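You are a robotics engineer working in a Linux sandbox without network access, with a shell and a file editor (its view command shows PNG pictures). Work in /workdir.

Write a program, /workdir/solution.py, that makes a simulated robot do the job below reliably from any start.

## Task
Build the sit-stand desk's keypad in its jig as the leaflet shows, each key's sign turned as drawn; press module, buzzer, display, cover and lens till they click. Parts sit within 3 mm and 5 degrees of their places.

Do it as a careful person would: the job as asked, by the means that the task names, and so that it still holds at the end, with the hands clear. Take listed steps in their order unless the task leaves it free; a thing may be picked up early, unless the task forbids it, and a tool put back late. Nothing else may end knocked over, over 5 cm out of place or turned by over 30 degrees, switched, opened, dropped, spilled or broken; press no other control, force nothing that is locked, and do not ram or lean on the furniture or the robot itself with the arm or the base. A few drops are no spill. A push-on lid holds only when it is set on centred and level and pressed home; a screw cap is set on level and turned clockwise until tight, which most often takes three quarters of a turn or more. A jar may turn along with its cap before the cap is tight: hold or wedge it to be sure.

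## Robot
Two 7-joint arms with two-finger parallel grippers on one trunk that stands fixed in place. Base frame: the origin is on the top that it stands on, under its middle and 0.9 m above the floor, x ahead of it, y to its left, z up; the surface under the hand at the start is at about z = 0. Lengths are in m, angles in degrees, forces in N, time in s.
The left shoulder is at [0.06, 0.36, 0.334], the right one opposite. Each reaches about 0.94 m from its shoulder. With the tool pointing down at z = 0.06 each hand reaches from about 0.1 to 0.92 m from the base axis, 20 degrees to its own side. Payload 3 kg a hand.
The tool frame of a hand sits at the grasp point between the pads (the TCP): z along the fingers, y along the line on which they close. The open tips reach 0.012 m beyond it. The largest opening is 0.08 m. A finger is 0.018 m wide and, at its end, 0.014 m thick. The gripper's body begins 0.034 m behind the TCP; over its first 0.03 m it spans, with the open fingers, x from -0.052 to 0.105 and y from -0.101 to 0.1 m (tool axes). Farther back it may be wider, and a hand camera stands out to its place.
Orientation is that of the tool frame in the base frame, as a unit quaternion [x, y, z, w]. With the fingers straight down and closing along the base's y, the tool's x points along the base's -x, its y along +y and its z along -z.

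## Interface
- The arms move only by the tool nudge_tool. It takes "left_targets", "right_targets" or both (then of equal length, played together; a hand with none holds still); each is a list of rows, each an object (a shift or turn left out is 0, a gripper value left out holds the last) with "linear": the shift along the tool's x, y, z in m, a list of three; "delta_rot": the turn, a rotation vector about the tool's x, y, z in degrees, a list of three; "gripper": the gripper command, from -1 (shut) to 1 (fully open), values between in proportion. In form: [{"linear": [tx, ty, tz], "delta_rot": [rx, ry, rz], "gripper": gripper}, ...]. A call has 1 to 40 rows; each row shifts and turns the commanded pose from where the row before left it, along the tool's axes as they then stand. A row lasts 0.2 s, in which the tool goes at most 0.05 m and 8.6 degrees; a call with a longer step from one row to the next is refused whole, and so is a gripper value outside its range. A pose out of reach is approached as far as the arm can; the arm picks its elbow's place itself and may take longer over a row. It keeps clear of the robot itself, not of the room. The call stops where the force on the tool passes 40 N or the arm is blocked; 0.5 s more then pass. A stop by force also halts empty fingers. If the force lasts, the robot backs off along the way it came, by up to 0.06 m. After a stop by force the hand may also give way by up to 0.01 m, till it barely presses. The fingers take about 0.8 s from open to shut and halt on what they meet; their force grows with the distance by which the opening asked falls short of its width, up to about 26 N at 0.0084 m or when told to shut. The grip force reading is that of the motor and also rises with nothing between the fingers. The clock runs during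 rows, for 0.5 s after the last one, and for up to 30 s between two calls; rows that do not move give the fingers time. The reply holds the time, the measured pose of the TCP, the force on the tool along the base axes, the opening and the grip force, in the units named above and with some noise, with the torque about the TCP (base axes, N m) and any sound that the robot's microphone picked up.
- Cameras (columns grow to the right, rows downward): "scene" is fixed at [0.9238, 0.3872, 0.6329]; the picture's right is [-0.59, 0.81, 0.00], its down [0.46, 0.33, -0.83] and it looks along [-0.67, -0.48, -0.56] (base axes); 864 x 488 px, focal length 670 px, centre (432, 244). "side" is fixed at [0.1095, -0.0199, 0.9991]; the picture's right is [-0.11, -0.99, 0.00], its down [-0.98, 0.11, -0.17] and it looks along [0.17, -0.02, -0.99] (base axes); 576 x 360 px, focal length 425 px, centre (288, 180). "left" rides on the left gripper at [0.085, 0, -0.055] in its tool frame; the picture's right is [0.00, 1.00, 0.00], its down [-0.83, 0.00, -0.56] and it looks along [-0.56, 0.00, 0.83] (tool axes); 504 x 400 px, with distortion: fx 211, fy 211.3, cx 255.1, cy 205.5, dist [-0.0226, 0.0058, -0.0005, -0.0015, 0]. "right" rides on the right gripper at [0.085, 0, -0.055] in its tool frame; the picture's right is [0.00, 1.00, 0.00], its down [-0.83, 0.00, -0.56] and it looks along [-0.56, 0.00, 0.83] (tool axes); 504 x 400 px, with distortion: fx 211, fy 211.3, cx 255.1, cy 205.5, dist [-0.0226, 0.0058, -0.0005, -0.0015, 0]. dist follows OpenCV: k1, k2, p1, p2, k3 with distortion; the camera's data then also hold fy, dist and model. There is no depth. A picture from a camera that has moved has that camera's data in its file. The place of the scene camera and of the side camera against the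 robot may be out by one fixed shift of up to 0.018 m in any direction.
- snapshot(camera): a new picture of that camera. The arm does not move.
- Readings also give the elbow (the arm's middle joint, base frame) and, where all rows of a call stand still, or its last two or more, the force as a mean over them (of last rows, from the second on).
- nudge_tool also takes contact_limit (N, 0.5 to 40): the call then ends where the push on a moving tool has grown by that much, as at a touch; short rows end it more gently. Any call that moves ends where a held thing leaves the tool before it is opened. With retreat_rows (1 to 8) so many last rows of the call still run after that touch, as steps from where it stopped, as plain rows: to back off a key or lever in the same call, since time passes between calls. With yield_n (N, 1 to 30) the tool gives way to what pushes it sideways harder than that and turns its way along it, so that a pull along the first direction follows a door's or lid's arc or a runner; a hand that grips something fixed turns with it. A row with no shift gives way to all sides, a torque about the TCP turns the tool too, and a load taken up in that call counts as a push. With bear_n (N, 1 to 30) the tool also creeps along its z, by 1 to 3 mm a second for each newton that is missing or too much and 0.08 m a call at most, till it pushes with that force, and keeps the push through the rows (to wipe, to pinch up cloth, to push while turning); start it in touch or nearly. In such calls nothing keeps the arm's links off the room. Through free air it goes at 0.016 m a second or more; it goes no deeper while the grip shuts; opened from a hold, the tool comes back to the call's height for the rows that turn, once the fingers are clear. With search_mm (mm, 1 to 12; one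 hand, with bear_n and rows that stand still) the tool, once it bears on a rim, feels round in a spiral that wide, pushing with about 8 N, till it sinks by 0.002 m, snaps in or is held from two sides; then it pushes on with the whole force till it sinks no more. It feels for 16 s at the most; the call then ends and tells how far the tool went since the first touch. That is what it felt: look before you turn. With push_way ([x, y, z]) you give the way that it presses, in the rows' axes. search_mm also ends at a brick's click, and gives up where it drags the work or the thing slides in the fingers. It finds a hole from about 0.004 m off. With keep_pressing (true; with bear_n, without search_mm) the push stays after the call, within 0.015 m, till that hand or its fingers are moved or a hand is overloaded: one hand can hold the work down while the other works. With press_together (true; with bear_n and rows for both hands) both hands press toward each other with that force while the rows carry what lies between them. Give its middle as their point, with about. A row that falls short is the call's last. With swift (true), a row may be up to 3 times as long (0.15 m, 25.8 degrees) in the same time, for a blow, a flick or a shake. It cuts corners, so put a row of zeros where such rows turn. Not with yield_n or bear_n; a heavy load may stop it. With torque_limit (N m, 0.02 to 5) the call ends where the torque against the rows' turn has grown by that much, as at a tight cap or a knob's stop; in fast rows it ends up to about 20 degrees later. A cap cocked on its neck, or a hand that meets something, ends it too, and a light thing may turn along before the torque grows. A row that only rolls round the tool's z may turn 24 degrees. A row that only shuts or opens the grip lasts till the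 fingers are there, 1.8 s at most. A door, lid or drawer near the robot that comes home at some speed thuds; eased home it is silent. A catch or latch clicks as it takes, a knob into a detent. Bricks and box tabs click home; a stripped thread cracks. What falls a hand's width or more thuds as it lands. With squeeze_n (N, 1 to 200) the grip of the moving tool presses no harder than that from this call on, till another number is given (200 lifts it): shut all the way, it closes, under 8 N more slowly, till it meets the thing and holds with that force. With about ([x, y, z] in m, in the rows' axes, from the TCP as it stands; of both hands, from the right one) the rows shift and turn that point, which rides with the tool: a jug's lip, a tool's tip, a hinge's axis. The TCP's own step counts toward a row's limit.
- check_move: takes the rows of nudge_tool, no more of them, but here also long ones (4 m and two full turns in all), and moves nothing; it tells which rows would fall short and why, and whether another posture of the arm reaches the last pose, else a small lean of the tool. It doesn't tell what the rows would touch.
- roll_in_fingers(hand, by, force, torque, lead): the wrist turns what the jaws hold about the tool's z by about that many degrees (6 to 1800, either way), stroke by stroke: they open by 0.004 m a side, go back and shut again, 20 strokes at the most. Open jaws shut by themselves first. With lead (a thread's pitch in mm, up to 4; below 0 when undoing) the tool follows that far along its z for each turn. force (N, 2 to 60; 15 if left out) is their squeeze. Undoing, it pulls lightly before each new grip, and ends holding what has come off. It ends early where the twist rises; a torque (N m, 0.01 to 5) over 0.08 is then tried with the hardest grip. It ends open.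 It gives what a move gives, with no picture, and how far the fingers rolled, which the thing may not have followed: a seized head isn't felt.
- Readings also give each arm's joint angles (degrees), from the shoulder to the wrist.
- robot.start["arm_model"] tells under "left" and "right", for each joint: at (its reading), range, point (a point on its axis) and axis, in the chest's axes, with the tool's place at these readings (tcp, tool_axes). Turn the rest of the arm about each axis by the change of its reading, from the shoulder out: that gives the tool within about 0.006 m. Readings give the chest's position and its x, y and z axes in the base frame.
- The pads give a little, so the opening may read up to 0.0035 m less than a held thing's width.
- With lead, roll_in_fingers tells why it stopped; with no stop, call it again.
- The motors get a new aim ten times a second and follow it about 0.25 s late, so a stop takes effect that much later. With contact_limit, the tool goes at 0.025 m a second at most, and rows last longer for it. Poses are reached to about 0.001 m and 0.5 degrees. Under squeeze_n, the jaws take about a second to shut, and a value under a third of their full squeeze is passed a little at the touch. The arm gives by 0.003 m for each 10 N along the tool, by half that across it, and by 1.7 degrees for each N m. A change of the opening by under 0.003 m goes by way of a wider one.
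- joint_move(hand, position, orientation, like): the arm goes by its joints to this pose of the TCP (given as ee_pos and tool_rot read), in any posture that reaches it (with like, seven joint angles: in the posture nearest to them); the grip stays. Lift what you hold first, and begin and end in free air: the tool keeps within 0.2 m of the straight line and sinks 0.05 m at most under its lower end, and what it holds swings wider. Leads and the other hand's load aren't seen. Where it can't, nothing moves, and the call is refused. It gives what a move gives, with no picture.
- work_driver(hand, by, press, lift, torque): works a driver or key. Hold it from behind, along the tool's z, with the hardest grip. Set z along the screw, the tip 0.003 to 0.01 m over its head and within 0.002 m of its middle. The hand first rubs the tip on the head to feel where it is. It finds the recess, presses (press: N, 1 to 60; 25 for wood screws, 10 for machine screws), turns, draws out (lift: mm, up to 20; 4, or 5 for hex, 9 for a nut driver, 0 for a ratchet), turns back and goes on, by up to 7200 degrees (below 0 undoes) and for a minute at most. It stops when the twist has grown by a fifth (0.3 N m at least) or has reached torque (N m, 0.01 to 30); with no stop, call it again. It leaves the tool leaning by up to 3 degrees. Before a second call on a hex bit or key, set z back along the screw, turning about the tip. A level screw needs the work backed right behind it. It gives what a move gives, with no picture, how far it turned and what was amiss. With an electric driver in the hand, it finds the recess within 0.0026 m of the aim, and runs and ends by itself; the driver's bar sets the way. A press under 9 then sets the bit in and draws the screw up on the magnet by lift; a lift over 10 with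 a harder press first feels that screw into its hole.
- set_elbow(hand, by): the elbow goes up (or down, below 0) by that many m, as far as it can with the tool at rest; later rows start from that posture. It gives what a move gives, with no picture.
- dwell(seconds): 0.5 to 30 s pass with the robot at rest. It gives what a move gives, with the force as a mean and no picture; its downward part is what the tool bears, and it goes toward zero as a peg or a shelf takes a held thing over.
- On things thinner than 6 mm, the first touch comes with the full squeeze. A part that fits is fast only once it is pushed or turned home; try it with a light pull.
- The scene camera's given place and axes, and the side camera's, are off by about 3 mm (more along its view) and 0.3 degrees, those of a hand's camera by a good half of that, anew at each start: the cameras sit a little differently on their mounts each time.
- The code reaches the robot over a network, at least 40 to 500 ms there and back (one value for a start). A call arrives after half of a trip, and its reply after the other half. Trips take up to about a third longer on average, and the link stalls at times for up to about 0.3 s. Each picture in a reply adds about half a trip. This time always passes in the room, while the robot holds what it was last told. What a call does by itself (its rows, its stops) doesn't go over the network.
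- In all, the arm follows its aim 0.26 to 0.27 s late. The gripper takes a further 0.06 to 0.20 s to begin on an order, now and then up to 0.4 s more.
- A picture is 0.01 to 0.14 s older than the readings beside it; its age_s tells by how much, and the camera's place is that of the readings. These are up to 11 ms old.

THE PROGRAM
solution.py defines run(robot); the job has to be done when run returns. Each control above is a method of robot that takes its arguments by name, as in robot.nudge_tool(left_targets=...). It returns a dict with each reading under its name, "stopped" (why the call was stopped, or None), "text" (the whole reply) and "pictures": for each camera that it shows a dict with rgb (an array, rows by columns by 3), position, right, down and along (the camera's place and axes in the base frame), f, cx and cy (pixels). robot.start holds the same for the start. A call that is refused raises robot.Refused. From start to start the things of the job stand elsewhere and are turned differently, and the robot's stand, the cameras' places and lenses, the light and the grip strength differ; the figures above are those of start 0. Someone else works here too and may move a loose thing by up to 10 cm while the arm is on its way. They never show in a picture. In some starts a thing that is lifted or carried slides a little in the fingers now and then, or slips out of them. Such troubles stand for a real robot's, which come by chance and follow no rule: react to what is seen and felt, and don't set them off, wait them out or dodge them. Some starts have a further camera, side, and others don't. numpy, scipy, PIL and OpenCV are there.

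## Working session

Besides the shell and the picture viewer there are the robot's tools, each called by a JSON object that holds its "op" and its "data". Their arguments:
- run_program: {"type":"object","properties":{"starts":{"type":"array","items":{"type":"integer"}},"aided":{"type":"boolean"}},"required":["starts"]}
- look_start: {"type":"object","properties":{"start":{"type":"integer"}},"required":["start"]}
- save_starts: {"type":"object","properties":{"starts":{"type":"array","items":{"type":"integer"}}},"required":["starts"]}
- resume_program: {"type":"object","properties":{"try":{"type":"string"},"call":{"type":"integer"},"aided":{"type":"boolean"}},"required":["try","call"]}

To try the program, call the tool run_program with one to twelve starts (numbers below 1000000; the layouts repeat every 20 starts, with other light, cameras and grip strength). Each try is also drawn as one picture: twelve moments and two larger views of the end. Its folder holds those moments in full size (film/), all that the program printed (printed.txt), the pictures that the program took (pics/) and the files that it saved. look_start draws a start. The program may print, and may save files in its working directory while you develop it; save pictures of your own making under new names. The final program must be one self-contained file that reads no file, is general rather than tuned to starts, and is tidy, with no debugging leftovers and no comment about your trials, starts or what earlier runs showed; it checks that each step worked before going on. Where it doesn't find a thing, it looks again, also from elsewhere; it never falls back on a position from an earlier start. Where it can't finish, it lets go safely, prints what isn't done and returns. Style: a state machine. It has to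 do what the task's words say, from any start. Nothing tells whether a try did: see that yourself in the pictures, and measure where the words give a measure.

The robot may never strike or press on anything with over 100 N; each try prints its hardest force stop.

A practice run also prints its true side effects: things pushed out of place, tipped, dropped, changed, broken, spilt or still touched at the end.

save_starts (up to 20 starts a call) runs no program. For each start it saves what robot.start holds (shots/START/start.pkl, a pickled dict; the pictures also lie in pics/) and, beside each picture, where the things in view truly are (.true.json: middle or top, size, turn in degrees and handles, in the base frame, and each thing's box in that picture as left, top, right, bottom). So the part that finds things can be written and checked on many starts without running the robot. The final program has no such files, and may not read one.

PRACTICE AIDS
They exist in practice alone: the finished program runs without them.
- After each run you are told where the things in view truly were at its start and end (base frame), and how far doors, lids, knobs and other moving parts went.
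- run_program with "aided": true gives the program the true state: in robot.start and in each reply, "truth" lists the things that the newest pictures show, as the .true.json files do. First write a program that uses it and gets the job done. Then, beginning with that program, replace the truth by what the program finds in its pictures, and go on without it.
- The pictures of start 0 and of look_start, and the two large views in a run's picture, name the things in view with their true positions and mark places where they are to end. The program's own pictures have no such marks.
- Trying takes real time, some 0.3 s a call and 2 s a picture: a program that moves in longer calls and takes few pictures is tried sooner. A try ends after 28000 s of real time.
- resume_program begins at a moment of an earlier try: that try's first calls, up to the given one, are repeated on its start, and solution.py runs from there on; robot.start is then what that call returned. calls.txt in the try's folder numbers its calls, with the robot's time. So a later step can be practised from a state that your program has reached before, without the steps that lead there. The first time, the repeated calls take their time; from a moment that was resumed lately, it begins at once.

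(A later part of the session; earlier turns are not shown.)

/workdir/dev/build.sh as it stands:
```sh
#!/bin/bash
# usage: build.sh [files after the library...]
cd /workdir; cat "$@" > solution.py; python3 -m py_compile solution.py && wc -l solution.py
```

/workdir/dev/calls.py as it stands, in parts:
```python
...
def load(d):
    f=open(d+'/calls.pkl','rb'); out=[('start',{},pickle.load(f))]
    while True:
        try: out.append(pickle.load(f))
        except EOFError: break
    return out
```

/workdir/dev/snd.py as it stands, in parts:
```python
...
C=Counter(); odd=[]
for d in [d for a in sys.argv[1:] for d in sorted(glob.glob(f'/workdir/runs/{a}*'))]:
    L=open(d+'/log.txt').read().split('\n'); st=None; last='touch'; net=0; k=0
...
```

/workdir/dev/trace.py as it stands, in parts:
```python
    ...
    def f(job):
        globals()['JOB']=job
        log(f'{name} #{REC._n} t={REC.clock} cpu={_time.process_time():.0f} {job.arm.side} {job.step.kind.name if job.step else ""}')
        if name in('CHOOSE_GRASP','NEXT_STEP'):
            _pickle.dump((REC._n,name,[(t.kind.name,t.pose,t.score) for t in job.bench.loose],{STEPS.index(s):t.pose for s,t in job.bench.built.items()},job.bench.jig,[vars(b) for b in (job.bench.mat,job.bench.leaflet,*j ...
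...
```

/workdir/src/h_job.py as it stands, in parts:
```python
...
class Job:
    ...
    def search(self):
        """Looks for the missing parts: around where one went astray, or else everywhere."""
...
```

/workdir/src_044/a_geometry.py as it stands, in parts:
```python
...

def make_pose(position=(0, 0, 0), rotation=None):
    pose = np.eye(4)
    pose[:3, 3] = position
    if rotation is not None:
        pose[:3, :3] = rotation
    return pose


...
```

```bash
cd /workdir; sed -n 111,222p src/d_search.py
```

```text
                for row, column in peaks for more in doubts]


def locate_mat(views):
    top = TopView(views, MAT_TOP)
    mask = ((likeness(top.rgb, MAT_COLOUR) > 0.4) & top.seen).astype(np.uint8)
    _, labels, stats, _ = cv2.connectedComponentsWithStats(cv2.morphologyEx(mask, cv2.MORPH_OPEN, np.ones((5, 5))))
    large = 1 + np.flatnonzero(stats[1:, cv2.CC_STAT_AREA] * top.CELL ** 2 > 0.04 ** 2)
    if not len(large):
        return None
    centre, size, yaw = cv2.minAreaRect(np.argwhere(np.isin(labels, large))[:, ::-1].astype(np.float32))
    return Block(flat_pose([*top.place(centre), MAT_TOP - 1], yaw), np.r_[(np.array(size) + 2.5) * top.CELL / 2, 1])


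def locate_leaflet(first, second):
    """The leaflet's stand as a block behind its printed face, from two pictures of it."""
    sift = cv2.SIFT_create(contrastThreshold=0.015)
    (spots1, marks1), (spots2, marks2) = (
        sift.detectAndCompute(cv2.cvtColor(view.rgb, cv2.COLOR_RGB2GRAY).astype(np.uint8), view.open)
        for view in (first, second))
    pairs = [a for a, b in cv2.BFMatcher().knnMatch(marks1, marks2, k=2) if a.distance < 0.85 * b.distance]
    rays1 = first.rays([spots1[pair.queryIdx].pt for pair in pairs])
    rays2 = second.rays([spots2[pair.trainIdx].pt for pair in pairs])
    across, base = np.cross(rays1, rays2), second.eye - first.eye
    lengths = (np.cross(base, rays2) * across).sum(1) / ((across ** 2).sum(1) + 1e-12)
    points = first.eye + rays1 * lengths[:, None]
    points = points[(np.abs(unit(across) @ base) < 3 * MM) & (lengths > 0) & (lengths < 0.7) & (points[:, 2] > 0.03)]
    if len(points) < 12:
        return None
    triples = points[np.random.default_rng(0).integers(len(points), size=(500, 3))]
    normals = unit(np.cross(triples[:, 1] - triples[:, 0], triples[:, 2] - triples[:, 0]))
    near = np.abs(normals @ points.T - (normals * triples[:, 0]).sum(1, keepdims=True)) < 3 * MM
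    face = points[near[(near.sum(1) * (np.abs(normals[:, 0]) > 0.5)).argmax()]]
    if len(face) < 12:
        return None
    normal = np.linalg.svd(face - face.mean(0))[2][2]
    normal *= np.sign(normal[0])
    sideways = unit(np.cross(Z, normal))
    pose = make_pose(face.mean(0), np.c_[normal, sideways, np.cross(normal, sideways)])
    span = apply(inverse(pose), face)[:, 1] / MM
    foot = -pose[2, 3] / pose[2, 2] / MM
    width, height = LEAFLET_SIZE
    return Block.of((0, 100), (span.max() - width, span.min() + width), (foot, foot + height)).at(pose)


def rests_of(kind):
    """The ways in which a thing can lie, the flat one first."""
    if not kind.small:
        return [np.eye(3)]
    square = abs(kind.shape.size[0] - kind.shape.size[1]) < MM
    return [np.eye(3), turn(X, 90)] + ([] if square else [turn(Y, 90)])


@cache
def lookalikes(kind):
    """The turns that leave a thing's rough outline as it is, but not the thing itself."""
    found = []
    for rotation in sorted(CUBE_TURNS, key=lambda r: -np.trace(r) - 10 * r[2, 2]):
        same_outline = abs(rotation[2, 2]) == 1 and np.allclose(np.abs(rotation) @ kind.shape.size, kind.shape.size)
        is_new = all((other.T @ rotation)[2, 2] < 1 or wrap(yaw_of(other.T @ rotation), kind.period or 90)
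                     for other in found)
        if same_outline and is_new and (rotation[2, 2] > 0 or kind.small or kind is FRAME):
            found.append(rotation)
    return found


@cache
def twins(kind):
    """The shifts and turns of a long part after which its row of key places looks much the same."""
    middle, pitch = make_pose(X * MM * FRAME_AT[0] * (kind is not FRAME)), (KEYS_X[1] - KEYS_X[0]) * MM
    return [middle @ flat_pose(X * along * pitch, yaw) @ inverse(middle)
            for along in (0, -1, 1) for yaw in (0, 180)[:kind.period // 180]][1:] if not kind.small else []


def colour_share(kind, pose, views, blocks=()):
    """From 0 to 1: how well the better half of a thing's surface shows its colour."""
    points = apply(pose, kind.body.at(np.eye(4), -min(1.2 * MM, kind.body.half.min())).skin(kind.body.half.max() / 4))
    shares = []
    for view in views:
        shown = points[view.shows(points, blocks)]
        if len(shown) > 5:
            values = np.sort(likeness(view.colours(shown), kind.colour))
            shares.append(values[len(values) // 2:].mean())
    return max(shares, default=0.0)


def best_views(point, views, small=True):
    """The nearest pictures that show a small thing at a point, or a good part of a long one."""
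    around = np.array([X, -X, Y, -Y])
    shown = [view for view in views if view.shows(point + 5 * MM * around).all()
             or not small and view.shows(point + 40 * MM * around).sum() > 1]
    return sorted(shown, key=lambda view: np.linalg.norm(view.eye - point))[:3]


def right_way_round(jig, views):
    """The jig's pose, or its half turn: the one at which the shell's two light pins show."""
    pins = np.array([(x, y, z) for x, y in PINS for z in (0, 2, 4, 6)]) * MM
    return max(jig, jig @ flat_pose(NEITHER, 180), key=lambda pose: np.mean(
        [view.colours(pin[None]) for pin in apply(pose, pins) for view in best_views(pin, views)] or [0]))


def lies_flat(pose):
    return np.abs(pose[2, :3]).max() > 0.999


def as_thing(kind, fit, views, blocks, tint):
    """The thing that a fit stands for, with a score that also goes by its colour."""
    tint = max(tint, colour_share(kind, fit.pose, views, blocks))
    return Thing(kind, fit.pose, fit.score * min(1.0, 0.3 + 1.4 * tint), tint)


def recognise(kind, starts, views, ground, blocks=(), reach=6 * MM, tint=0.0):
```

```bash
cd /workdir; cp -r src src_045; dev/build.sh src/[a-z]_*.py; cp solution.py final_045.py; grep -n -E "open\(|pickle|truth|REC|_print|log\(['f]" solution.py
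```

```text
2326 solution.py
1741:    RECONSIDER = auto()
1749:    RECOVER = auto()
1755:LIMITS = {State.NEXT_STEP: 2 * len(STEPS), State.SURVEY: 3, State.SEARCH: 24, State.RECONSIDER: 4,
1756:          State.INSPECT: 30, State.INSERT: 12, State.LAY_DOWN: 12, State.CHECK: 16, State.RECOVER: 12}
1792:                state = State.END if state is State.LEAVE else State.RECOVER
2046:        return State.RECONSIDER
```

{"op": "run_program", "data": {"starts": [212,213,214,215,216,217,218,219,222,229,230,233]}}

```text
start 212: the program ran to its end; ended at 925 s after 749 calls; force stops 0; side effects: none; picture: runs/045_start212/film.png
truly, at the start (base frame, m): circuit board middle [0.43, 0.085, 0.019], turned -90.0 degrees; key dome middle [0.33, 0.23, 0.013], turned 30.0 degrees; key dome middle [0.417, 0.219, 0.013], turned -25.0 degrees; key dome middle [0.259, 0.237, 0.013], turned 26.0 degrees; key dome middle [0.196, 0.14, 0.013], turned -117.0 degrees; key frame middle [0.338, -0.075, 0.013], turned -96.0 degrees; arrow keycap middle [0.27, -0.32, 0.016], turned -93.0 degrees; arrow keycap middle [0.405, -0.05, 0.016], turned -92.0 degrees; sit keycap middle [0.353, -0.246, 0.016], turned -176.0 degrees; stand keycap middle [0.371, -0.175, 0.016], turned 32.0 degrees; radio module middle [0.313, 0.266, 0.005], turned -179.0 degrees; buzzer middle [0.483, -0.013, 0.005], turned -75.0 degrees; height display middle [0.337, 0.046, 0.013], turned -49.0 degrees; keypad cover middle [0.448, -0.255, 0.015], turned -91.0 degrees; display lens middle [0.34, -0.312, 0.019], turned -90.0 degrees; spray bottle trigger middle [0.723, 0.271, 0.225], turned to -0.0 degrees (shut 0.0, open 20.0)
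truly, at the end (base frame, m): circuit board middle [0.251, -0.051, 0.017], turned -90.0 degrees; key dome middle [0.251, -0.063, 0.021], turned 33.0 degrees; key dome middle [0.251, -0.029, 0.021], turned 5.0 degrees; key dome middle [0.251, -0.131, 0.021], turned 51.0 degrees; key dome middle [0.251, -0.097, 0.021], turned -85.0 degrees; key frame middle [0.251, -0.079, 0.021], turned -90.0 degrees; arrow keycap middle [0.251, -0.062, 0.03], turned 90.0 degrees; arrow keycap middle [0.251, -0.028, 0.03], turned -90.0 degrees; sit keycap middle [0.251, -0.096, 0.03], turned -90.0 degrees; stand keycap middle [0.25, -0.13, 0.03], turned -90.0 degrees; radio module middle [0.237, 0.038, 0.021], turned 90.0 degrees; height display middle [0.261, 0.017, 0.021], turned -90.0 degrees; keypad cover middle [0.25, -0.051, 0.023], turned -90.0 degrees; display lens middle [0.261, 0.017, 0.031], turned -90.0 degrees; sponge middle [0.43, 0.41, 0.016]; yellow terry cloth middle [0.321, 0.919, -0.047]
truly, parts that move: spray bottle trigger turns from 0 (shut) to 20 (open) degrees: -0 at the start, -0 to -0 on the way, -0 at the end
The keypad is built.

start 213: the program ran to its end; ended at 2220 s after 1400 calls; force stops 0; side effects: none; picture: runs/045_start213/film.png
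truly, at the start (base frame, m): circuit board middle [0.38, 0.285, 0.019], turned -90.0 degrees; key dome middle [0.122, 0.063, 0.005], turned -59.0 degrees; key dome middle [0.17, 0.444, 0.013], turned 48.0 degrees; key dome middle [0.12, 0.113, 0.005], turned -105.0 degrees; key dome middle [0.182, 0.351, 0.013], turned -90.0 degrees; key frame middle [0.29, 0.185, 0.013], turned -90.0 degrees; arrow keycap middle [0.375, 0.156, 0.016], turned -84.0 degrees; arrow keycap middle [0.244, -0.129, 0.016], turned 54.0 degrees; sit keycap middle [0.206, 0.004, 0.016], turned 116.0 degrees; stand keycap middle [0.191, -0.096, 0.016], turned -15.0 degrees; radio module middle [0.156, 0.299, 0.013], turned -146.0 degrees; buzzer middle [0.225, 0.354, 0.013], turned -75.0 degrees; height display middle [0.301, 0.453, 0.013], turned 128.0 degrees; keypad cover middle [0.38, 0.015, 0.015], turned -90.0 degrees; display lens middle [0.29, -0.112, 0.019], turned -90.0 degrees; keypad leaflet middle [0.583, 0.145, 0.133], turned -101.0 degrees
truly, at the end (base frame, m): circuit board middle [0.2, 0.15, 0.017], turned -90.0 degrees; key dome middle [0.2, 0.07, 0.021], turned 171.0 degrees; key dome middle [0.2, 0.138, 0.021], turned 76.0 degrees; key dome middle [0.2, 0.104, 0.021], turned 162.0 degrees; key dome middle [0.2, 0.172, 0.021], turned -35.0 degrees; key frame middle [0.2, 0.12, 0.021], turned -90.0 degrees; arrow keycap middle [0.2, 0.172, 0.03], turned -90.0 degrees; arrow keycap middle [0.2, 0.138, 0.03], turned 90.0 degrees; sit keycap middle [0.2, 0.104, 0.03], turned -90.0 degrees; stand keycap middle [0.2, 0.069, 0.03], turned -90.0 degrees; radio module middle [0.185, 0.239, 0.021], turned -90.0 degrees; buzzer middle [0.185, 0.207, 0.021], turned -122.0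 degrees; height display middle [0.21, 0.218, 0.021], turned 91.0 degrees; keypad cover middle [0.2, 0.15, 0.023], turned -90.0 degrees; display lens middle [0.209, 0.218, 0.031], turned -90.0 degrees; blue microfibre cloth middle [0.559, -0.35, 0.009]
radio module: the fingers did not close on it
radio module: there is no way to take it
radio module: there is no way to take it
key dome: there is no way to take it
The keypad is built.

start 214: the program ran to its end; ended at 929 s after 857 calls; force stops 0; side effects: none; picture: runs/045_start214/film.png
truly, at the start (base frame, m): circuit board middle [0.43, 0.185, 0.019], turned -90.0 degrees; key dome middle [0.258, 0.354, 0.013], turned -173.0 degrees; key dome middle [0.32, 0.267, 0.013], turned -135.0 degrees; key dome middle [0.318, 0.33, 0.013], turned -74.0 degrees; key dome middle [0.183, 0.196, 0.008], turned 86.0 degrees; key frame middle [0.34, 0.085, 0.013], turned -90.0 degrees; arrow keycap middle [0.311, -0.096, 0.016], turned -90.0 degrees; arrow keycap middle [0.204, -0.226, 0.016], turned -164.0 degrees; sit keycap middle [0.433, -0.22, 0.016], turned 8.0 degrees; stand keycap middle [0.335, -0.298, 0.008], turned -53.0 degrees; radio module middle [0.421, 0.336, 0.013], turned 165.0 degrees; buzzer middle [0.217, 0.293, 0.013], turned -19.0 degrees; height display middle [0.3, 0.417, 0.005], turned -21.0 degrees; keypad cover middle [0.43, -0.085, 0.015], turned -90.0 degrees; display lens middle [0.34, -0.212, 0.019], turned -90.0 degrees; keypad leaflet middle [0.618, 0.042, 0.133], turned -94.0 degrees
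truly, at the end (base frame, m): circuit board middle [0.25, 0.049, 0.017], turned -90.0 degrees; key dome middle [0.25, 0.003, 0.021], turned 157.0 degrees; key dome middle [0.249, 0.071, 0.021], turned -90.0 degrees; key dome middle [0.249, 0.037, 0.021], turned -74.0 degrees; key dome middle [0.25, -0.031, 0.021], turned -55.0 degrees; key frame middle [0.25, 0.02, 0.021], turned -90.0 degrees; arrow keycap middle [0.25, 0.071, 0.03], turned -91.0 degrees; arrow keycap middle [0.25, 0.037, 0.03], turned 89.0 degrees; sit keycap middle [0.249, 0.003, 0.03], turned -91.0 degrees; stand keycap middle [0.249, -0.031, 0.03], turned -90.0 degrees; radio module middle [0.235, 0.138, 0.021], turned 90.0 degrees; buzzer middle [0.235, 0.106, 0.021], turned -54.0 degrees; height display middle [0.26, 0.117, 0.021], turned -89.0 degrees; keypad cover middle [0.25, 0.05, 0.023], turned -90.0 degrees; display lens middle [0.26, 0.117, 0.031], turned -91.0 degrees; sponge middle [0.43, 0.51, 0.016]
truly, parts that move: spray bottle trigger turns from 0 (shut) to 20 (open) degrees: -0 at the start, -0 to -0 on the way, -0 at the end
display: the fingers did not close on it
The keypad is built.

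start 215: the program ran to its end; ended at 1093 s after 1008 calls; force stops 0; side effects: none; picture: runs/045_start215/film.png
truly, at the start (base frame, m): circuit board middle [0.43, 0.085, 0.019], turned -90.0 degrees; key dome middle [0.21, 0.203, 0.013], turned 146.0 degrees; key dome middle [0.293, 0.102, 0.013], turned -85.0 degrees; key dome middle [0.247, -0.183, 0.013], turned -77.0 degrees; key dome middle [0.271, 0.232, 0.013], turned -113.0 degrees; key frame middle [0.34, -0.015, 0.013], turned -90.0 degrees; arrow keycap middle [0.189, -0.205, 0.014], turned 96.0 degrees; arrow keycap middle [0.31, -0.111, 0.016], turned -94.0 degrees; sit keycap middle [0.273, -0.32, 0.016], turned -75.0 degrees; stand keycap middle [0.329, -0.163, 0.016], turned -23.0 degrees; radio module middle [0.364, 0.255, 0.013], turned -112.0 degrees; buzzer middle [0.485, -0.039, 0.005], turned -45.0 degrees; height display middle [0.263, 0.325, 0.005], turned -11.0 degrees; keypad cover middle [0.43, -0.185, 0.015], turned -90.0 degrees; display lens middle [0.34, -0.312, 0.019], turned -90.0 degrees; spray bottle trigger middle [0.716, 0.231, 0.225], turned to -0.0 degrees (shut 0.0, open 20.0)
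truly, at the end (base frame, m): circuit board middle [0.249, -0.05, 0.017], turned -90.0 degrees; key dome middle [0.249, -0.063, 0.021], turned 147.0 degrees; key dome middle [0.249, -0.029, 0.021], turned -55.0 degrees; key dome middle [0.249, -0.131, 0.021], turned -92.0 degrees; key dome middle [0.249, -0.097, 0.021], turned -112.0 degrees; key frame middle [0.249, -0.079, 0.021], turned -90.0 degrees; arrow keycap middle [0.249, -0.063, 0.03], turned 90.0 degrees; arrow keycap middle [0.249, -0.028, 0.03], turned -90.0 degrees; sit keycap middle [0.249, -0.096, 0.03], turned -90.0 degrees; stand keycap middle [0.249, -0.13, 0.03], turned -90.0 degrees; radio module middle [0.235, 0.039, 0.021], turned -90.0 degrees; height display middle [0.259, 0.018, 0.021], turned 90.0 degrees; keypad cover middle [0.25, -0.05, 0.023], turned -90.0 degrees; display lens middle [0.26, 0.017, 0.031], turned -90.0 degrees; sponge middle [0.43, 0.41, 0.016]; blue microfibre cloth middle [0.609, -0.55, 0.009]
truly, parts that move: spray bottle trigger turns from 0 (shut) to 20 (open) degrees: -0 at the start, -0 to -0 on the way, -0 at the end
key frame: the fingers did not close on it
key frame: the fingers did not close on it
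The keypad is built.

start 216: the program ran to its end; ended at 1186 s after 944 calls; force stops 0; side effects: none; picture: runs/045_start216/film.png
truly, at the start (base frame, m): circuit board middle [0.38, 0.135, 0.019], turned -90.0 degrees; key dome middle [0.312, 0.203, 0.013], turned -121.0 degrees; key dome middle [0.438, 0.029, 0.008], turned -86.0 degrees; key dome middle [0.307, 0.115, 0.013], turned -153.0 degrees; key dome middle [0.203, 0.268, 0.013], turned 81.0 degrees; key frame middle [0.29, -0.048, 0.013], turned 114.0 degrees; arrow keycap middle [0.291, -0.207, 0.016], turned -172.0 degrees; arrow keycap middle [0.304, -0.325, 0.013], turned 30.0 degrees; sit keycap middle [0.332, -0.268, 0.016], turned 74.0 degrees; stand keycap middle [0.247, -0.287, 0.016], turned 11.0 degrees; radio module middle [0.183, 0.172, 0.013], turned -99.0 degrees; buzzer middle [0.164, 0.279, 0.013], turned 176.0 degrees; height display middle [0.311, 0.304, 0.013], turned 172.0 degrees; keypad cover middle [0.38, -0.135, 0.015], turned -90.0 degrees; display lens middle [0.29, -0.262, 0.019], turned -90.0 degrees; spray bottle trigger middle [0.664, 0.302, 0.225], turned to -0.0 degrees (shut 0.0, open 20.0)
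truly, at the end (base frame, m): circuit board middle [0.2, 0.0, 0.017], turned -90.0 degrees; key dome middle [0.199, -0.012, 0.021], turned -120.0 degrees; key dome middle [0.2, -0.08, 0.021], turned 144.0 degrees; key dome middle [0.2, 0.022, 0.021], turned 132.0 degrees; key dome middle [0.2, -0.046, 0.021], turned 52.0 degrees; key frame middle [0.2, -0.028, 0.021], turned 91.0 degrees; arrow keycap middle [0.2, 0.023, 0.03], turned -89.0 degrees; arrow keycap middle [0.2, -0.011, 0.03], turned 91.0 degrees; sit keycap middle [0.2, -0.045, 0.03], turned -90.0 degrees; stand keycap middle [0.2, -0.079, 0.03], turned -90.0 degrees; radio module middle [0.185, 0.089, 0.021], turned -89.0 degrees; buzzer middle [0.185, 0.057, 0.021], turned 146.0 degrees; height display middle [0.209, 0.068, 0.021], turned -90.0 degrees; keypad cover middle [0.2, 0.0, 0.023], turned -89.0 degrees; display lens middle [0.209, 0.069, 0.031], turned -90.0 degrees; sponge middle [0.38, 0.46, 0.016]
truly, parts that move: spray bottle trigger turns from 0 (shut) to 20 (open) degrees: -0 at the start, -0 to -0 on the way, -0 at the end
radio module: it is not in the fingers as it was
The keypad is built.

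start 217: the program ran to its end; ended at 1370 s after 1030 calls; force stops 0; side effects: none; picture: runs/045_start217/film.png
truly, at the start (base frame, m): circuit board middle [0.43, 0.085, 0.019], turned -90.0 degrees; key dome middle [0.183, 0.011, 0.008], turned -94.0 degrees; key dome middle [0.176, -0.112, 0.005], turned 49.0 degrees; key dome middle [0.195, 0.287, 0.005], turned 136.0 degrees; key dome middle [0.393, 0.258, 0.013], turned -63.0 degrees; key frame middle [0.34, -0.015, 0.013], turned -90.0 degrees; arrow keycap middle [0.305, -0.241, 0.016], turned 60.0 degrees; arrow keycap middle [0.21, -0.296, 0.016], turned -23.0 degrees; sit keycap middle [0.202, -0.347, 0.016], turned 16.0 degrees; stand keycap middle [0.219, -0.227, 0.016], turned -123.0 degrees; radio module middle [0.485, -0.025, 0.005], turned -85.0 degrees; buzzer middle [0.201, 0.05, 0.013], turned -83.0 degrees; height display middle [0.205, 0.159, 0.013], turned -58.0 degrees; keypad cover middle [0.43, -0.185, 0.015], turned -90.0 degrees; display lens middle [0.34, -0.312, 0.019], turned -90.0 degrees; spray bottle trigger middle [0.667, 0.262, 0.225], turned to -0.0 degrees (shut 0.0, open 20.0)
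truly, at the end (base frame, m): circuit board middle [0.25, -0.051, 0.017], turned -90.0 degrees; key dome middle [0.25, -0.131, 0.021], turned 4.0 degrees; key dome middle [0.249, -0.063, 0.021], turned 90.0 degrees; key frame middle [0.25, -0.08, 0.021], turned -90.0 degrees; arrow keycap middle [0.249, -0.029, 0.03], turned -90.0 degrees; arrow keycap middle [0.249, -0.063, 0.03], turned 90.0 degrees; sit keycap middle [0.249, -0.097, 0.03], turned -90.0 degrees; stand keycap middle [0.249, -0.131, 0.03], turned -90.0 degrees; radio module middle [0.235, 0.038, 0.021], turned 90.0 degrees; height display middle [0.26, 0.017, 0.021], turned 90.0 degrees; keypad cover middle [0.25, -0.05, 0.023], turned -90.0 degrees; display lens middle [0.26, 0.018, 0.031], turned -90.0 degrees; sponge middle [0.43, 0.41, 0.016]; yellow terry cloth middle [0.321, 0.919, -0.047]; rubber stamp middle [0.57, 0.82, -0.011], turned -90.0 degrees
truly, parts that move: spray bottle trigger turns from 0 (shut) to 20 (open) degrees: -0 at the start, -0 to -0 on the way, -0 at the end
display: stopped in row 7 (right hand): the held thing left the tool; the commanded pose is now the measured one
lens: it has slid in the fingers
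The keypad is built.

start 218: the program ran to its end; ended at 818 s after 769 calls; force stops 0; side effects: none; picture: runs/045_start218/film.png
truly, at the start (base frame, m): circuit board middle [0.43, 0.185, 0.019], turned -90.0 degrees; key dome middle [0.256, 0.261, 0.013], turned -126.0 degrees; key dome middle [0.345, 0.369, 0.008], turned 0.0 degrees; key dome middle [0.483, 0.195, 0.005], turned -166.0 degrees; key dome middle [0.381, 0.189, 0.013], turned -159.0 degrees; key frame middle [0.34, 0.085, 0.013], turned -90.0 degrees; arrow keycap middle [0.305, -0.093, 0.016], turned -63.0 degrees; arrow keycap middle [0.359, -0.15, 0.016], turned -92.0 degrees; sit keycap middle [0.281, -0.192, 0.016], turned -34.0 degrees; stand keycap middle [0.22, -0.162, 0.016], turned -108.0 degrees; radio module middle [0.202, 0.31, 0.013], turned 69.0 degrees; buzzer middle [0.252, 0.347, 0.013], turned -79.0 degrees; height display middle [0.315, 0.239, 0.013], turned 16.0 degrees; keypad cover middle [0.442, -0.056, 0.015], turned 80.0 degrees; display lens middle [0.34, -0.212, 0.019], turned -90.0 degrees; keypad leaflet middle [0.632, 0.031, 0.133], turned -95.0 degrees
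truly, at the end (base frame, m): circuit board middle [0.25, 0.05, 0.017], turned -90.0 degrees; key dome middle [0.25, 0.038, 0.021], turned -126.0 degrees; key dome middle [0.249, -0.03, 0.021], turned 175.0 degrees; key dome middle [0.25, 0.004, 0.021], turned 155.0 degrees; key dome middle [0.25, 0.073, 0.021], turned 125.0 degrees; key frame middle [0.25, 0.022, 0.021], turned -90.0 degrees; arrow keycap middle [0.25, 0.073, 0.03], turned -90.0 degrees; arrow keycap middle [0.25, 0.039, 0.03], turned 90.0 degrees; sit keycap middle [0.25, 0.005, 0.03], turned -90.0 degrees; stand keycap middle [0.25, -0.029, 0.03], turned -90.0 degrees; radio module middle [0.236, 0.14, 0.021], turned 91.0 degrees; buzzer middle [0.236, 0.108, 0.021], turned -169.0 degrees; height display middle [0.26, 0.118, 0.021], turned 90.0 degrees; keypad cover middle [0.25, 0.05, 0.023], turned -91.0 degrees; display lens middle [0.261, 0.118, 0.031], turned -91.0 degrees; sponge middle [0.43, 0.51, 0.016]
truly, parts that move: spray bottle trigger turns from 0 (shut) to 20 (open) degrees: -0 at the start, -0 to -0 on the way, -0 at the end
key dome: stopped in row 10 (left hand): the held thing left the tool; the commanded pose is now the measured one
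The keypad is built.

start 219: the program ran to its end; ended at 1076 s after 777 calls; force stops 0; side effects: none; picture: runs/045_start219/film.png
truly, at the start (base frame, m): circuit board middle [0.43, 0.185, 0.019], turned -90.0 degrees; key dome middle [0.485, 0.179, 0.005], turned 150.0 degrees; key dome middle [0.337, 0.37, 0.005], turned 180.0 degrees; key dome middle [0.315, -0.045, 0.013], turned 170.0 degrees; key dome middle [0.294, 0.183, 0.013], turned 8.0 degrees; key frame middle [0.34, 0.085, 0.013], turned -90.0 degrees; arrow keycap middle [0.228, -0.242, 0.016], turned -56.0 degrees; arrow keycap middle [0.337, -0.084, 0.016], turned -79.0 degrees; sit keycap middle [0.202, -0.12, 0.016], turned -5.0 degrees; stand keycap middle [0.284, -0.1, 0.016], turned 119.0 degrees; radio module middle [0.291, 0.255, 0.013], turned 126.0 degrees; buzzer middle [0.371, 0.286, 0.013], turned 24.0 degrees; height display middle [0.365, 0.226, 0.013], turned 167.0 degrees; keypad cover middle [0.43, -0.085, 0.015], turned -90.0 degrees; display lens middle [0.34, -0.212, 0.019], turned -90.0 degrees; spray bottle trigger middle [0.69, 0.33, 0.225], turned to -0.0 degrees (shut 0.0, open 20.0)
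truly, at the end (base frame, m): circuit board middle [0.25, 0.05, 0.017], turned -90.0 degrees; key dome middle [0.25, 0.004, 0.021], turned 60.0 degrees; key dome middle [0.25, -0.03, 0.021], turned 112.0 degrees; key dome middle [0.25, 0.072, 0.021], turned -106.0 degrees; key dome middle [0.25, 0.039, 0.021], turned 8.0 degrees; key frame middle [0.25, 0.022, 0.021], turned -90.0 degrees; arrow keycap middle [0.25, 0.038, 0.03], turned 90.0 degrees; arrow keycap middle [0.25, 0.072, 0.03], turned -90.0 degrees; sit keycap middle [0.25, 0.004, 0.03], turned -90.0 degrees; stand keycap middle [0.25, -0.03, 0.03], turned -90.0 degrees; radio module middle [0.236, 0.139, 0.021], turned 90.0 degrees; buzzer middle [0.236, 0.107, 0.021], turned -67.0 degrees; height display middle [0.26, 0.118, 0.021], turned 90.0 degrees; keypad cover middle [0.25, 0.051, 0.023], turned -90.0 degrees; display lens middle [0.26, 0.118, 0.031], turned -90.0 degrees; sponge middle [0.43, 0.51, 0.016]
truly, parts that move: spray bottle trigger turns from 0 (shut) to 20 (open) degrees: -0 at the start, -0 to -0 on the way, -0 at the end
key dome: stopped in row 7 (right hand): the held thing left the tool; the commanded pose is now the measured one
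The keypad is built.

start 222: the program ran to its end; ended at 1429 s after 996 calls; force stops 0; side effects: none; picture: runs/045_start222/film.png
truly, at the start (base frame, m): circuit board middle [0.38, 0.235, 0.019], turned -90.0 degrees; key dome middle [0.333, 0.448, 0.005], turned 134.0 degrees; key dome middle [0.45, 0.312, 0.005], turned -81.0 degrees; key dome middle [0.149, 0.058, 0.013], turned -95.0 degrees; key dome middle [0.224, 0.349, 0.013], turned -51.0 degrees; key frame middle [0.312, 0.146, 0.013], turned -88.0 degrees; arrow keycap middle [0.433, 0.092, 0.014], turned -77.0 degrees; arrow keycap middle [0.203, -0.136, 0.016], turned -179.0 degrees; sit keycap middle [0.244, -0.158, 0.016], turned 94.0 degrees; stand keycap middle [0.302, -0.054, 0.016], turned -180.0 degrees; radio module middle [0.271, 0.401, 0.013], turned 32.0 degrees; buzzer middle [0.292, 0.285, 0.013], turned 61.0 degrees; height display middle [0.313, 0.337, 0.013], turned 129.0 degrees; keypad cover middle [0.376, -0.137, 0.015], turned -82.0 degrees; display lens middle [0.29, -0.162, 0.019], turned -90.0 degrees; spray bottle trigger middle [0.662, 0.408, 0.225], turned to -0.0 degrees (shut 0.0, open 20.0)
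truly, at the end (base frame, m): circuit board middle [0.2, 0.1, 0.017], turned -90.0 degrees; key frame middle [0.2, 0.072, 0.021], turned -90.0 degrees; arrow keycap middle [0.2, 0.088, 0.03], turned 90.0 degrees; arrow keycap middle [0.2, 0.122, 0.03], turned -90.0 degrees; sit keycap middle [0.2, 0.054, 0.03], turned -91.0 degrees; stand keycap middle [0.2, 0.021, 0.03], turned -90.0 degrees; buzzer middle [0.185, 0.157, 0.021], turned 60.0 degrees; height display middle [0.21, 0.168, 0.021], turned -90.0 degrees; keypad cover middle [0.2, 0.1, 0.023], turned -90.0 degrees; display lens middle [0.21, 0.168, 0.031], turned -90.0 degrees; blue microfibre cloth middle [0.559, -0.4, 0.009]
truly, parts that move: spray bottle trigger turns from 0 (shut) to 20 (open) degrees: -0 at the start, -0 to -0 on the way, -0 at the end
circuit board: stopped in row 8 (right hand): the held thing left the tool; the commanded pose is now the measured one
key frame: it has slid in the fingers
The keypad is built.

start 229: the program ran to its end; ended at 999 s after 1049 calls; force stops 0; side effects: none; picture: runs/045_start229/film.png
truly, at the start (base frame, m): circuit board middle [0.43, 0.185, 0.019], turned -90.0 degrees; key dome middle [0.255, 0.424, 0.005], turned 177.0 degrees; key dome middle [0.236, 0.326, 0.013], turned 95.0 degrees; key dome middle [0.263, 0.245, 0.013], turned -157.0 degrees; key dome middle [0.316, 0.213, 0.013], turned 83.0 degrees; key frame middle [0.34, 0.085, 0.013], turned -90.0 degrees; arrow keycap middle [0.26, -0.368, 0.008], turned 107.0 degrees; arrow keycap middle [0.234, -0.236, 0.016], turned 12.0 degrees; sit keycap middle [0.315, -0.026, 0.016], turned 101.0 degrees; stand keycap middle [0.28, -0.211, 0.016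], turned 26.0 degrees; radio module middle [0.391, 0.322, 0.013], turned -148.0 degrees; buzzer middle [0.502, 0.267, 0.005], turned 118.0 degrees; height display middle [0.339, 0.353, 0.013], turned -133.0 degrees; keypad cover middle [0.43, -0.085, 0.015], turned -90.0 degrees; display lens middle [0.34, -0.212, 0.019], turned -90.0 degrees; spray bottle trigger middle [0.693, 0.392, 0.225], turned to -0.0 degrees (shut 0.0, open 20.0)
truly, at the end (base frame, m): circuit board middle [0.25, 0.05, 0.017], turned -90.0 degrees; key dome middle [0.249, -0.03, 0.021], turned 27.0 degrees; key dome middle [0.25, 0.004, 0.021], turned 66.0 degrees; key dome middle [0.25, 0.038, 0.021], turned -156.0 degrees; key dome middle [0.25, 0.072, 0.021], turned 8.0 degrees; key frame middle [0.25, 0.021, 0.021], turned -91.0 degrees; arrow keycap middle [0.25, 0.038, 0.03], turned 89.0 degrees; arrow keycap middle [0.25, 0.072, 0.03], turned -90.0 degrees; sit keycap middle [0.249, 0.004, 0.03], turned -91.0 degrees; stand keycap middle [0.249, -0.03, 0.03], turned -91.0 degrees; radio module middle [0.236, 0.139, 0.021], turned -90.0 degrees; height display middle [0.26, 0.118, 0.021], turned -90.0 degrees; keypad cover middle [0.25, 0.05, 0.023], turned -90.0 degrees; display lens middle [0.261, 0.118, 0.031], turned -90.0 degrees; sponge middle [0.43, 0.51, 0.016]; blue microfibre cloth middle [0.609, -0.45, 0.009]
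truly, parts that move: spray bottle trigger turns from 0 (shut) to 20 (open) degrees: -0 at the start, -0 to -0 on the way, -0 at the end
buzzer: stopped in row 14 (right hand): the held thing left the tool; the commanded pose is now the measured one
arrow key: it has slid in the fingers
sit key: it has slid in the fingers
The keypad is built.

start 230: the program ran to its end; ended at 1231 s after 963 calls; force stops 0; side effects: none; picture: runs/045_start230/film.png
truly, at the start (base frame, m): circuit board middle [0.38, 0.235, 0.019], turned -90.0 degrees; key dome middle [0.434, 0.077, 0.005], turned 59.0 degrees; key dome middle [0.358, 0.379, 0.013], turned -106.0 degrees; key dome middle [0.27, 0.033, 0.013], turned -2.0 degrees; key dome middle [0.326, 0.267, 0.013], turned -58.0 degrees; key frame middle [0.29, 0.135, 0.013], turned -90.0 degrees; arrow keycap middle [0.225, -0.174, 0.016], turned 89.0 degrees; arrow keycap middle [0.273, -0.265, 0.008], turned 151.0 degrees; sit keycap middle [0.212, -0.22, 0.013], turned 99.0 degrees; stand keycap middle [0.264, -0.085, 0.016], turned -15.0 degrees; radio module middle [0.182, 0.342, 0.013], turned 139.0 degrees; buzzer middle [0.157, 0.397, 0.013], turned 131.0 degrees; height display middle [0.167, 0.246, 0.013], turned 105.0 degrees; keypad cover middle [0.388, -0.169, 0.015], turned -75.0 degrees; display lens middle [0.29, -0.162, 0.019], turned -90.0 degrees; spray bottle trigger middle [0.617, 0.383, 0.225], turned to -0.0 degrees (shut 0.0, open 20.0)
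truly, at the end (base frame, m): circuit board middle [0.2, 0.101, 0.017], turned -90.0 degrees; key frame middle [0.2, 0.071, 0.021], turned -90.0 degrees; arrow keycap middle [0.199, 0.122, 0.03], turned -89.0 degrees; arrow keycap middle [0.199, 0.088, 0.03], turned 90.0 degrees; sit keycap middle [0.2, 0.054, 0.03], turned -89.0 degrees; stand keycap middle [0.2, 0.02, 0.03], turned -89.0 degrees; buzzer middle [0.185, 0.158, 0.021], turned 40.0 degrees; height display middle [0.21, 0.169, 0.021], turned 90.0 degrees; keypad cover middle [0.2, 0.1, 0.023], turned -89.0 degrees; display lens middle [0.209, 0.168, 0.031], turned -89.0 degrees; blue microfibre cloth middle [0.559, -0.4, 0.009]
truly, parts that move: spray bottle trigger turns from 0 (shut) to 20 (open) degrees: -0 at the start, -0 to -0 on the way, -0 at the end
radio module: the fingers met something on the way down
arrow key: stopped in row 22 (right hand): the held thing left the tool; the commanded pose is now the measured one
The keypad is built.

start 233: the program ran to its end; ended at 1639 s after 1125 calls; force stops 0; side effects: none; picture: runs/045_start233/film.png
truly, at the start (base frame, m): circuit board middle [0.38, 0.285, 0.019], turned -90.0 degrees; key dome middle [0.122, 0.063, 0.005], turned -59.0 degrees; key dome middle [0.17, 0.444, 0.013], turned 48.0 degrees; key dome middle [0.12, 0.113, 0.005], turned -105.0 degrees; key dome middle [0.182, 0.351, 0.013], turned -90.0 degrees; key frame middle [0.29, 0.185, 0.013], turned -90.0 degrees; arrow keycap middle [0.375, 0.156, 0.016], turned -84.0 degrees; arrow keycap middle [0.244, -0.129, 0.016], turned 54.0 degrees; sit keycap middle [0.206, 0.004, 0.016], turned 116.0 degrees; stand keycap middle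 [0.191, -0.096, 0.016], turned -15.0 degrees; radio module middle [0.156, 0.299, 0.013], turned -146.0 degrees; buzzer middle [0.225, 0.354, 0.013], turned -75.0 degrees; height display middle [0.301, 0.453, 0.013], turned 128.0 degrees; keypad cover middle [0.38, 0.015, 0.015], turned -90.0 degrees; display lens middle [0.29, -0.112, 0.019], turned -90.0 degrees; spray bottle trigger middle [0.613, 0.467, 0.225], turned to -0.0 degrees (shut 0.0, open 20.0)
truly, at the end (base frame, m): circuit board middle [0.2, 0.15, 0.017], turned -90.0 degrees; key dome middle [0.199, 0.172, 0.021], turned 57.0 degrees; key dome middle [0.199, 0.138, 0.021], turned -168.0 degrees; key frame middle [0.2, 0.122, 0.021], turned -90.0 degrees; arrow keycap middle [0.2, 0.172, 0.03], turned -91.0 degrees; arrow keycap middle [0.2, 0.138, 0.03], turned 90.0 degrees; sit keycap middle [0.2, 0.104, 0.03], turned -91.0 degrees; stand keycap middle [0.199, 0.07, 0.03], turned -91.0 degrees; radio module middle [0.185, 0.239, 0.021], turned 89.0 degrees; buzzer middle [0.185, 0.207, 0.021], turned -121.0 degrees; height display middle [0.21, 0.218, 0.021], turned 90.0 degrees; keypad cover middle [0.2, 0.15, 0.023], turned -91.0 degrees; display lens middle [0.21, 0.218, 0.031], turned -91.0 degrees; blue microfibre cloth middle [0.559, -0.35, 0.009]
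truly, parts that move: spray bottle trigger turns from 0 (shut) to 20 (open) degrees: -0 at the start, -0 to -0 on the way, -0 at the end
key dome: stopped in row 16 (left hand): the held thing left the tool; the commanded pose is now the measured one
The keypad is built.
```

```bash
cd /workdir; cmp solution.py final_045.py && echo same; ls runs/045_start222 runs/045_start222/film; ls runs/045_start222/pics | wc -l; ls runs/045_start222/pics | tail -6; for d in runs/045_start*; do echo $d $(ls $d/pics/*.png | wc -l); done
```

```text
same
runs/045_start222:
calls.txt
film
film.png
pics
printed.txt
solution.py

runs/045_start222/film:
00_0s.png
01_38s.png
02_78s.png
03_151s.png
04_237s.png
05_341s.png
06_474s.png
07_651s.png
08_851s.png
09_1050s.png
10_1233s.png
11_1429s.png
280
984_right.json
984_right.png
992_right.json
992_right.png
997_right.json
997_right.png
runs/045_start212 117
runs/045_start213 185
runs/045_start214 140
runs/045_start215 172
runs/045_start216 151
runs/045_start217 148
runs/045_start218 123
runs/045_start219 124
runs/045_start222 140
runs/045_start229 137
runs/045_start230 131
runs/045_start233 148
```

View /workdir/runs/045_start222/film.png

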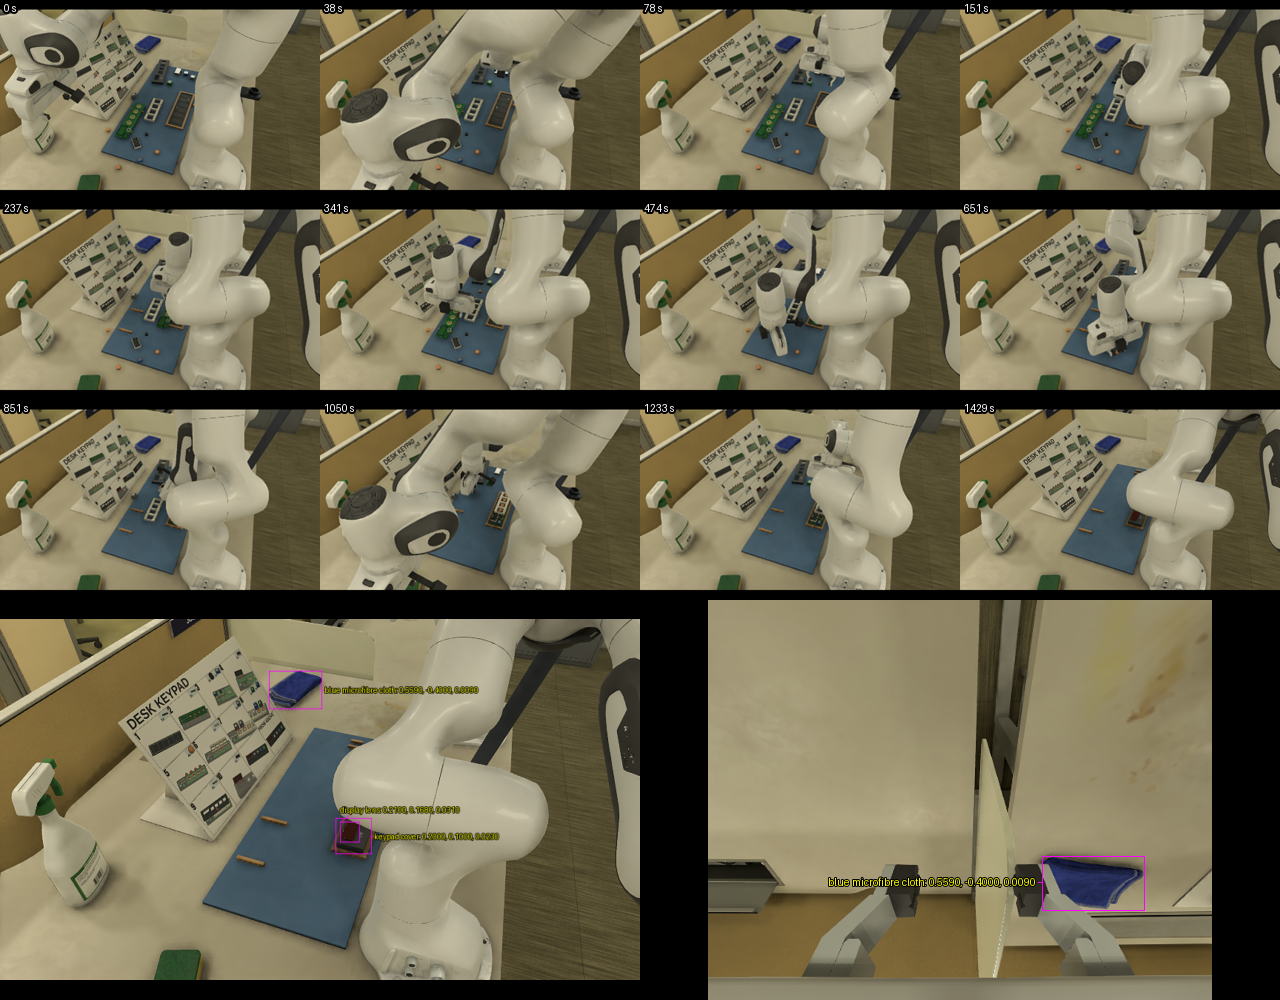

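```bash
cd /workdir; cat > dev/ver.py <<'EOF'
# rectified strips of the keypad before the frame, before the cover and at the end: python3 dev/ver.py 045 -> v/ver.png
import sys,glob,json,re,cv2,numpy as np
def jig_of(s):
    import pickle
    l=s%20
    if l in(2,10): return .2,.1
    if l==13: return .2,.15
    if l==16: return .2,0
    return .25,(-.05 if l in(0,6,8,11,12,15,17) else .05)
def strip(f,j,z):
    m=json.load(open(f[:-3]+'json')); im=cv2.imread(f); R=np.array([m['right'],m['down'],m['along']])
    ys=j[1]+np.linspace(.115,-.115,500); xs=j[0]+np.linspace(.034,-.034,148)
    P=np.stack(np.broadcast_arrays(xs[:,None],ys[None],z),-1).reshape(-1,3)
    K=np.array([[m['f'],0,m['cx']],[0,m.get('fy',m['f']),m['cy']],[0,0,1]])
    p=cv2.projectPoints((P-m['position'])@R.T,np.zeros(3),np.zeros(3),K,np.array(m['dist'],float))[0].reshape(148,500,2).astype(np.float32)
    o=cv2.remap(im,p[...,0],p[...,1],cv2.INTER_CUBIC); o=np.clip(o*(190/np.percentile(o,97)),0,255).astype(np.uint8)
    cv2.putText(o,re.search(r'start(\d+)',f)[1]+':'+f.split('/')[-1].split('_')[0],(2,12),0,.45,(0,255,255),1); return o
rows=[]
for d in [d for a in sys.argv[1:] for d in sorted(glob.glob(f'/workdir/runs/{a}*'))]:
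    j=jig_of(int(d.split('start')[1])); fs=sorted(glob.glob(d+'/pics/*[tt].png'),key=lambda f:int(f.split('/')[-1].split('_')[0]))
    ms=[json.load(open(f[:-3]+'json')) for f in fs]
    def aim(m,z): p=np.array(m['position']); a=np.array(m['along']); return (p+a*(z-p[2])/a[2])[:2]
    rev=[f for f,m in zip(fs,ms) if m['along'][2]<0 and min(np.linalg.norm(aim(m,z)-[j[0],j[1]-.029]) for z in(.017,.022))<.007 and m['position'][2]<.17]
    steep=[f for f in rev if json.load(open(f[:-3]+'json'))['along'][2]<-.995] or rev
    n=lambda f:int(f.split('/')[-1].split('_')[0])
    first=[f for f in steep if n(f)<n(steep[0])+60][-1] if steep else fs[-1]
    rows.append(np.hstack([strip(first,j,.022),strip(steep[-1] if steep else fs[-1],j,.035),strip(fs[-1],j,.033)]))
cv2.imwrite('/workdir/v/ver.png',np.vstack(rows))
EOF
python3 dev/ver.py 045
```

```text
(no output)
```

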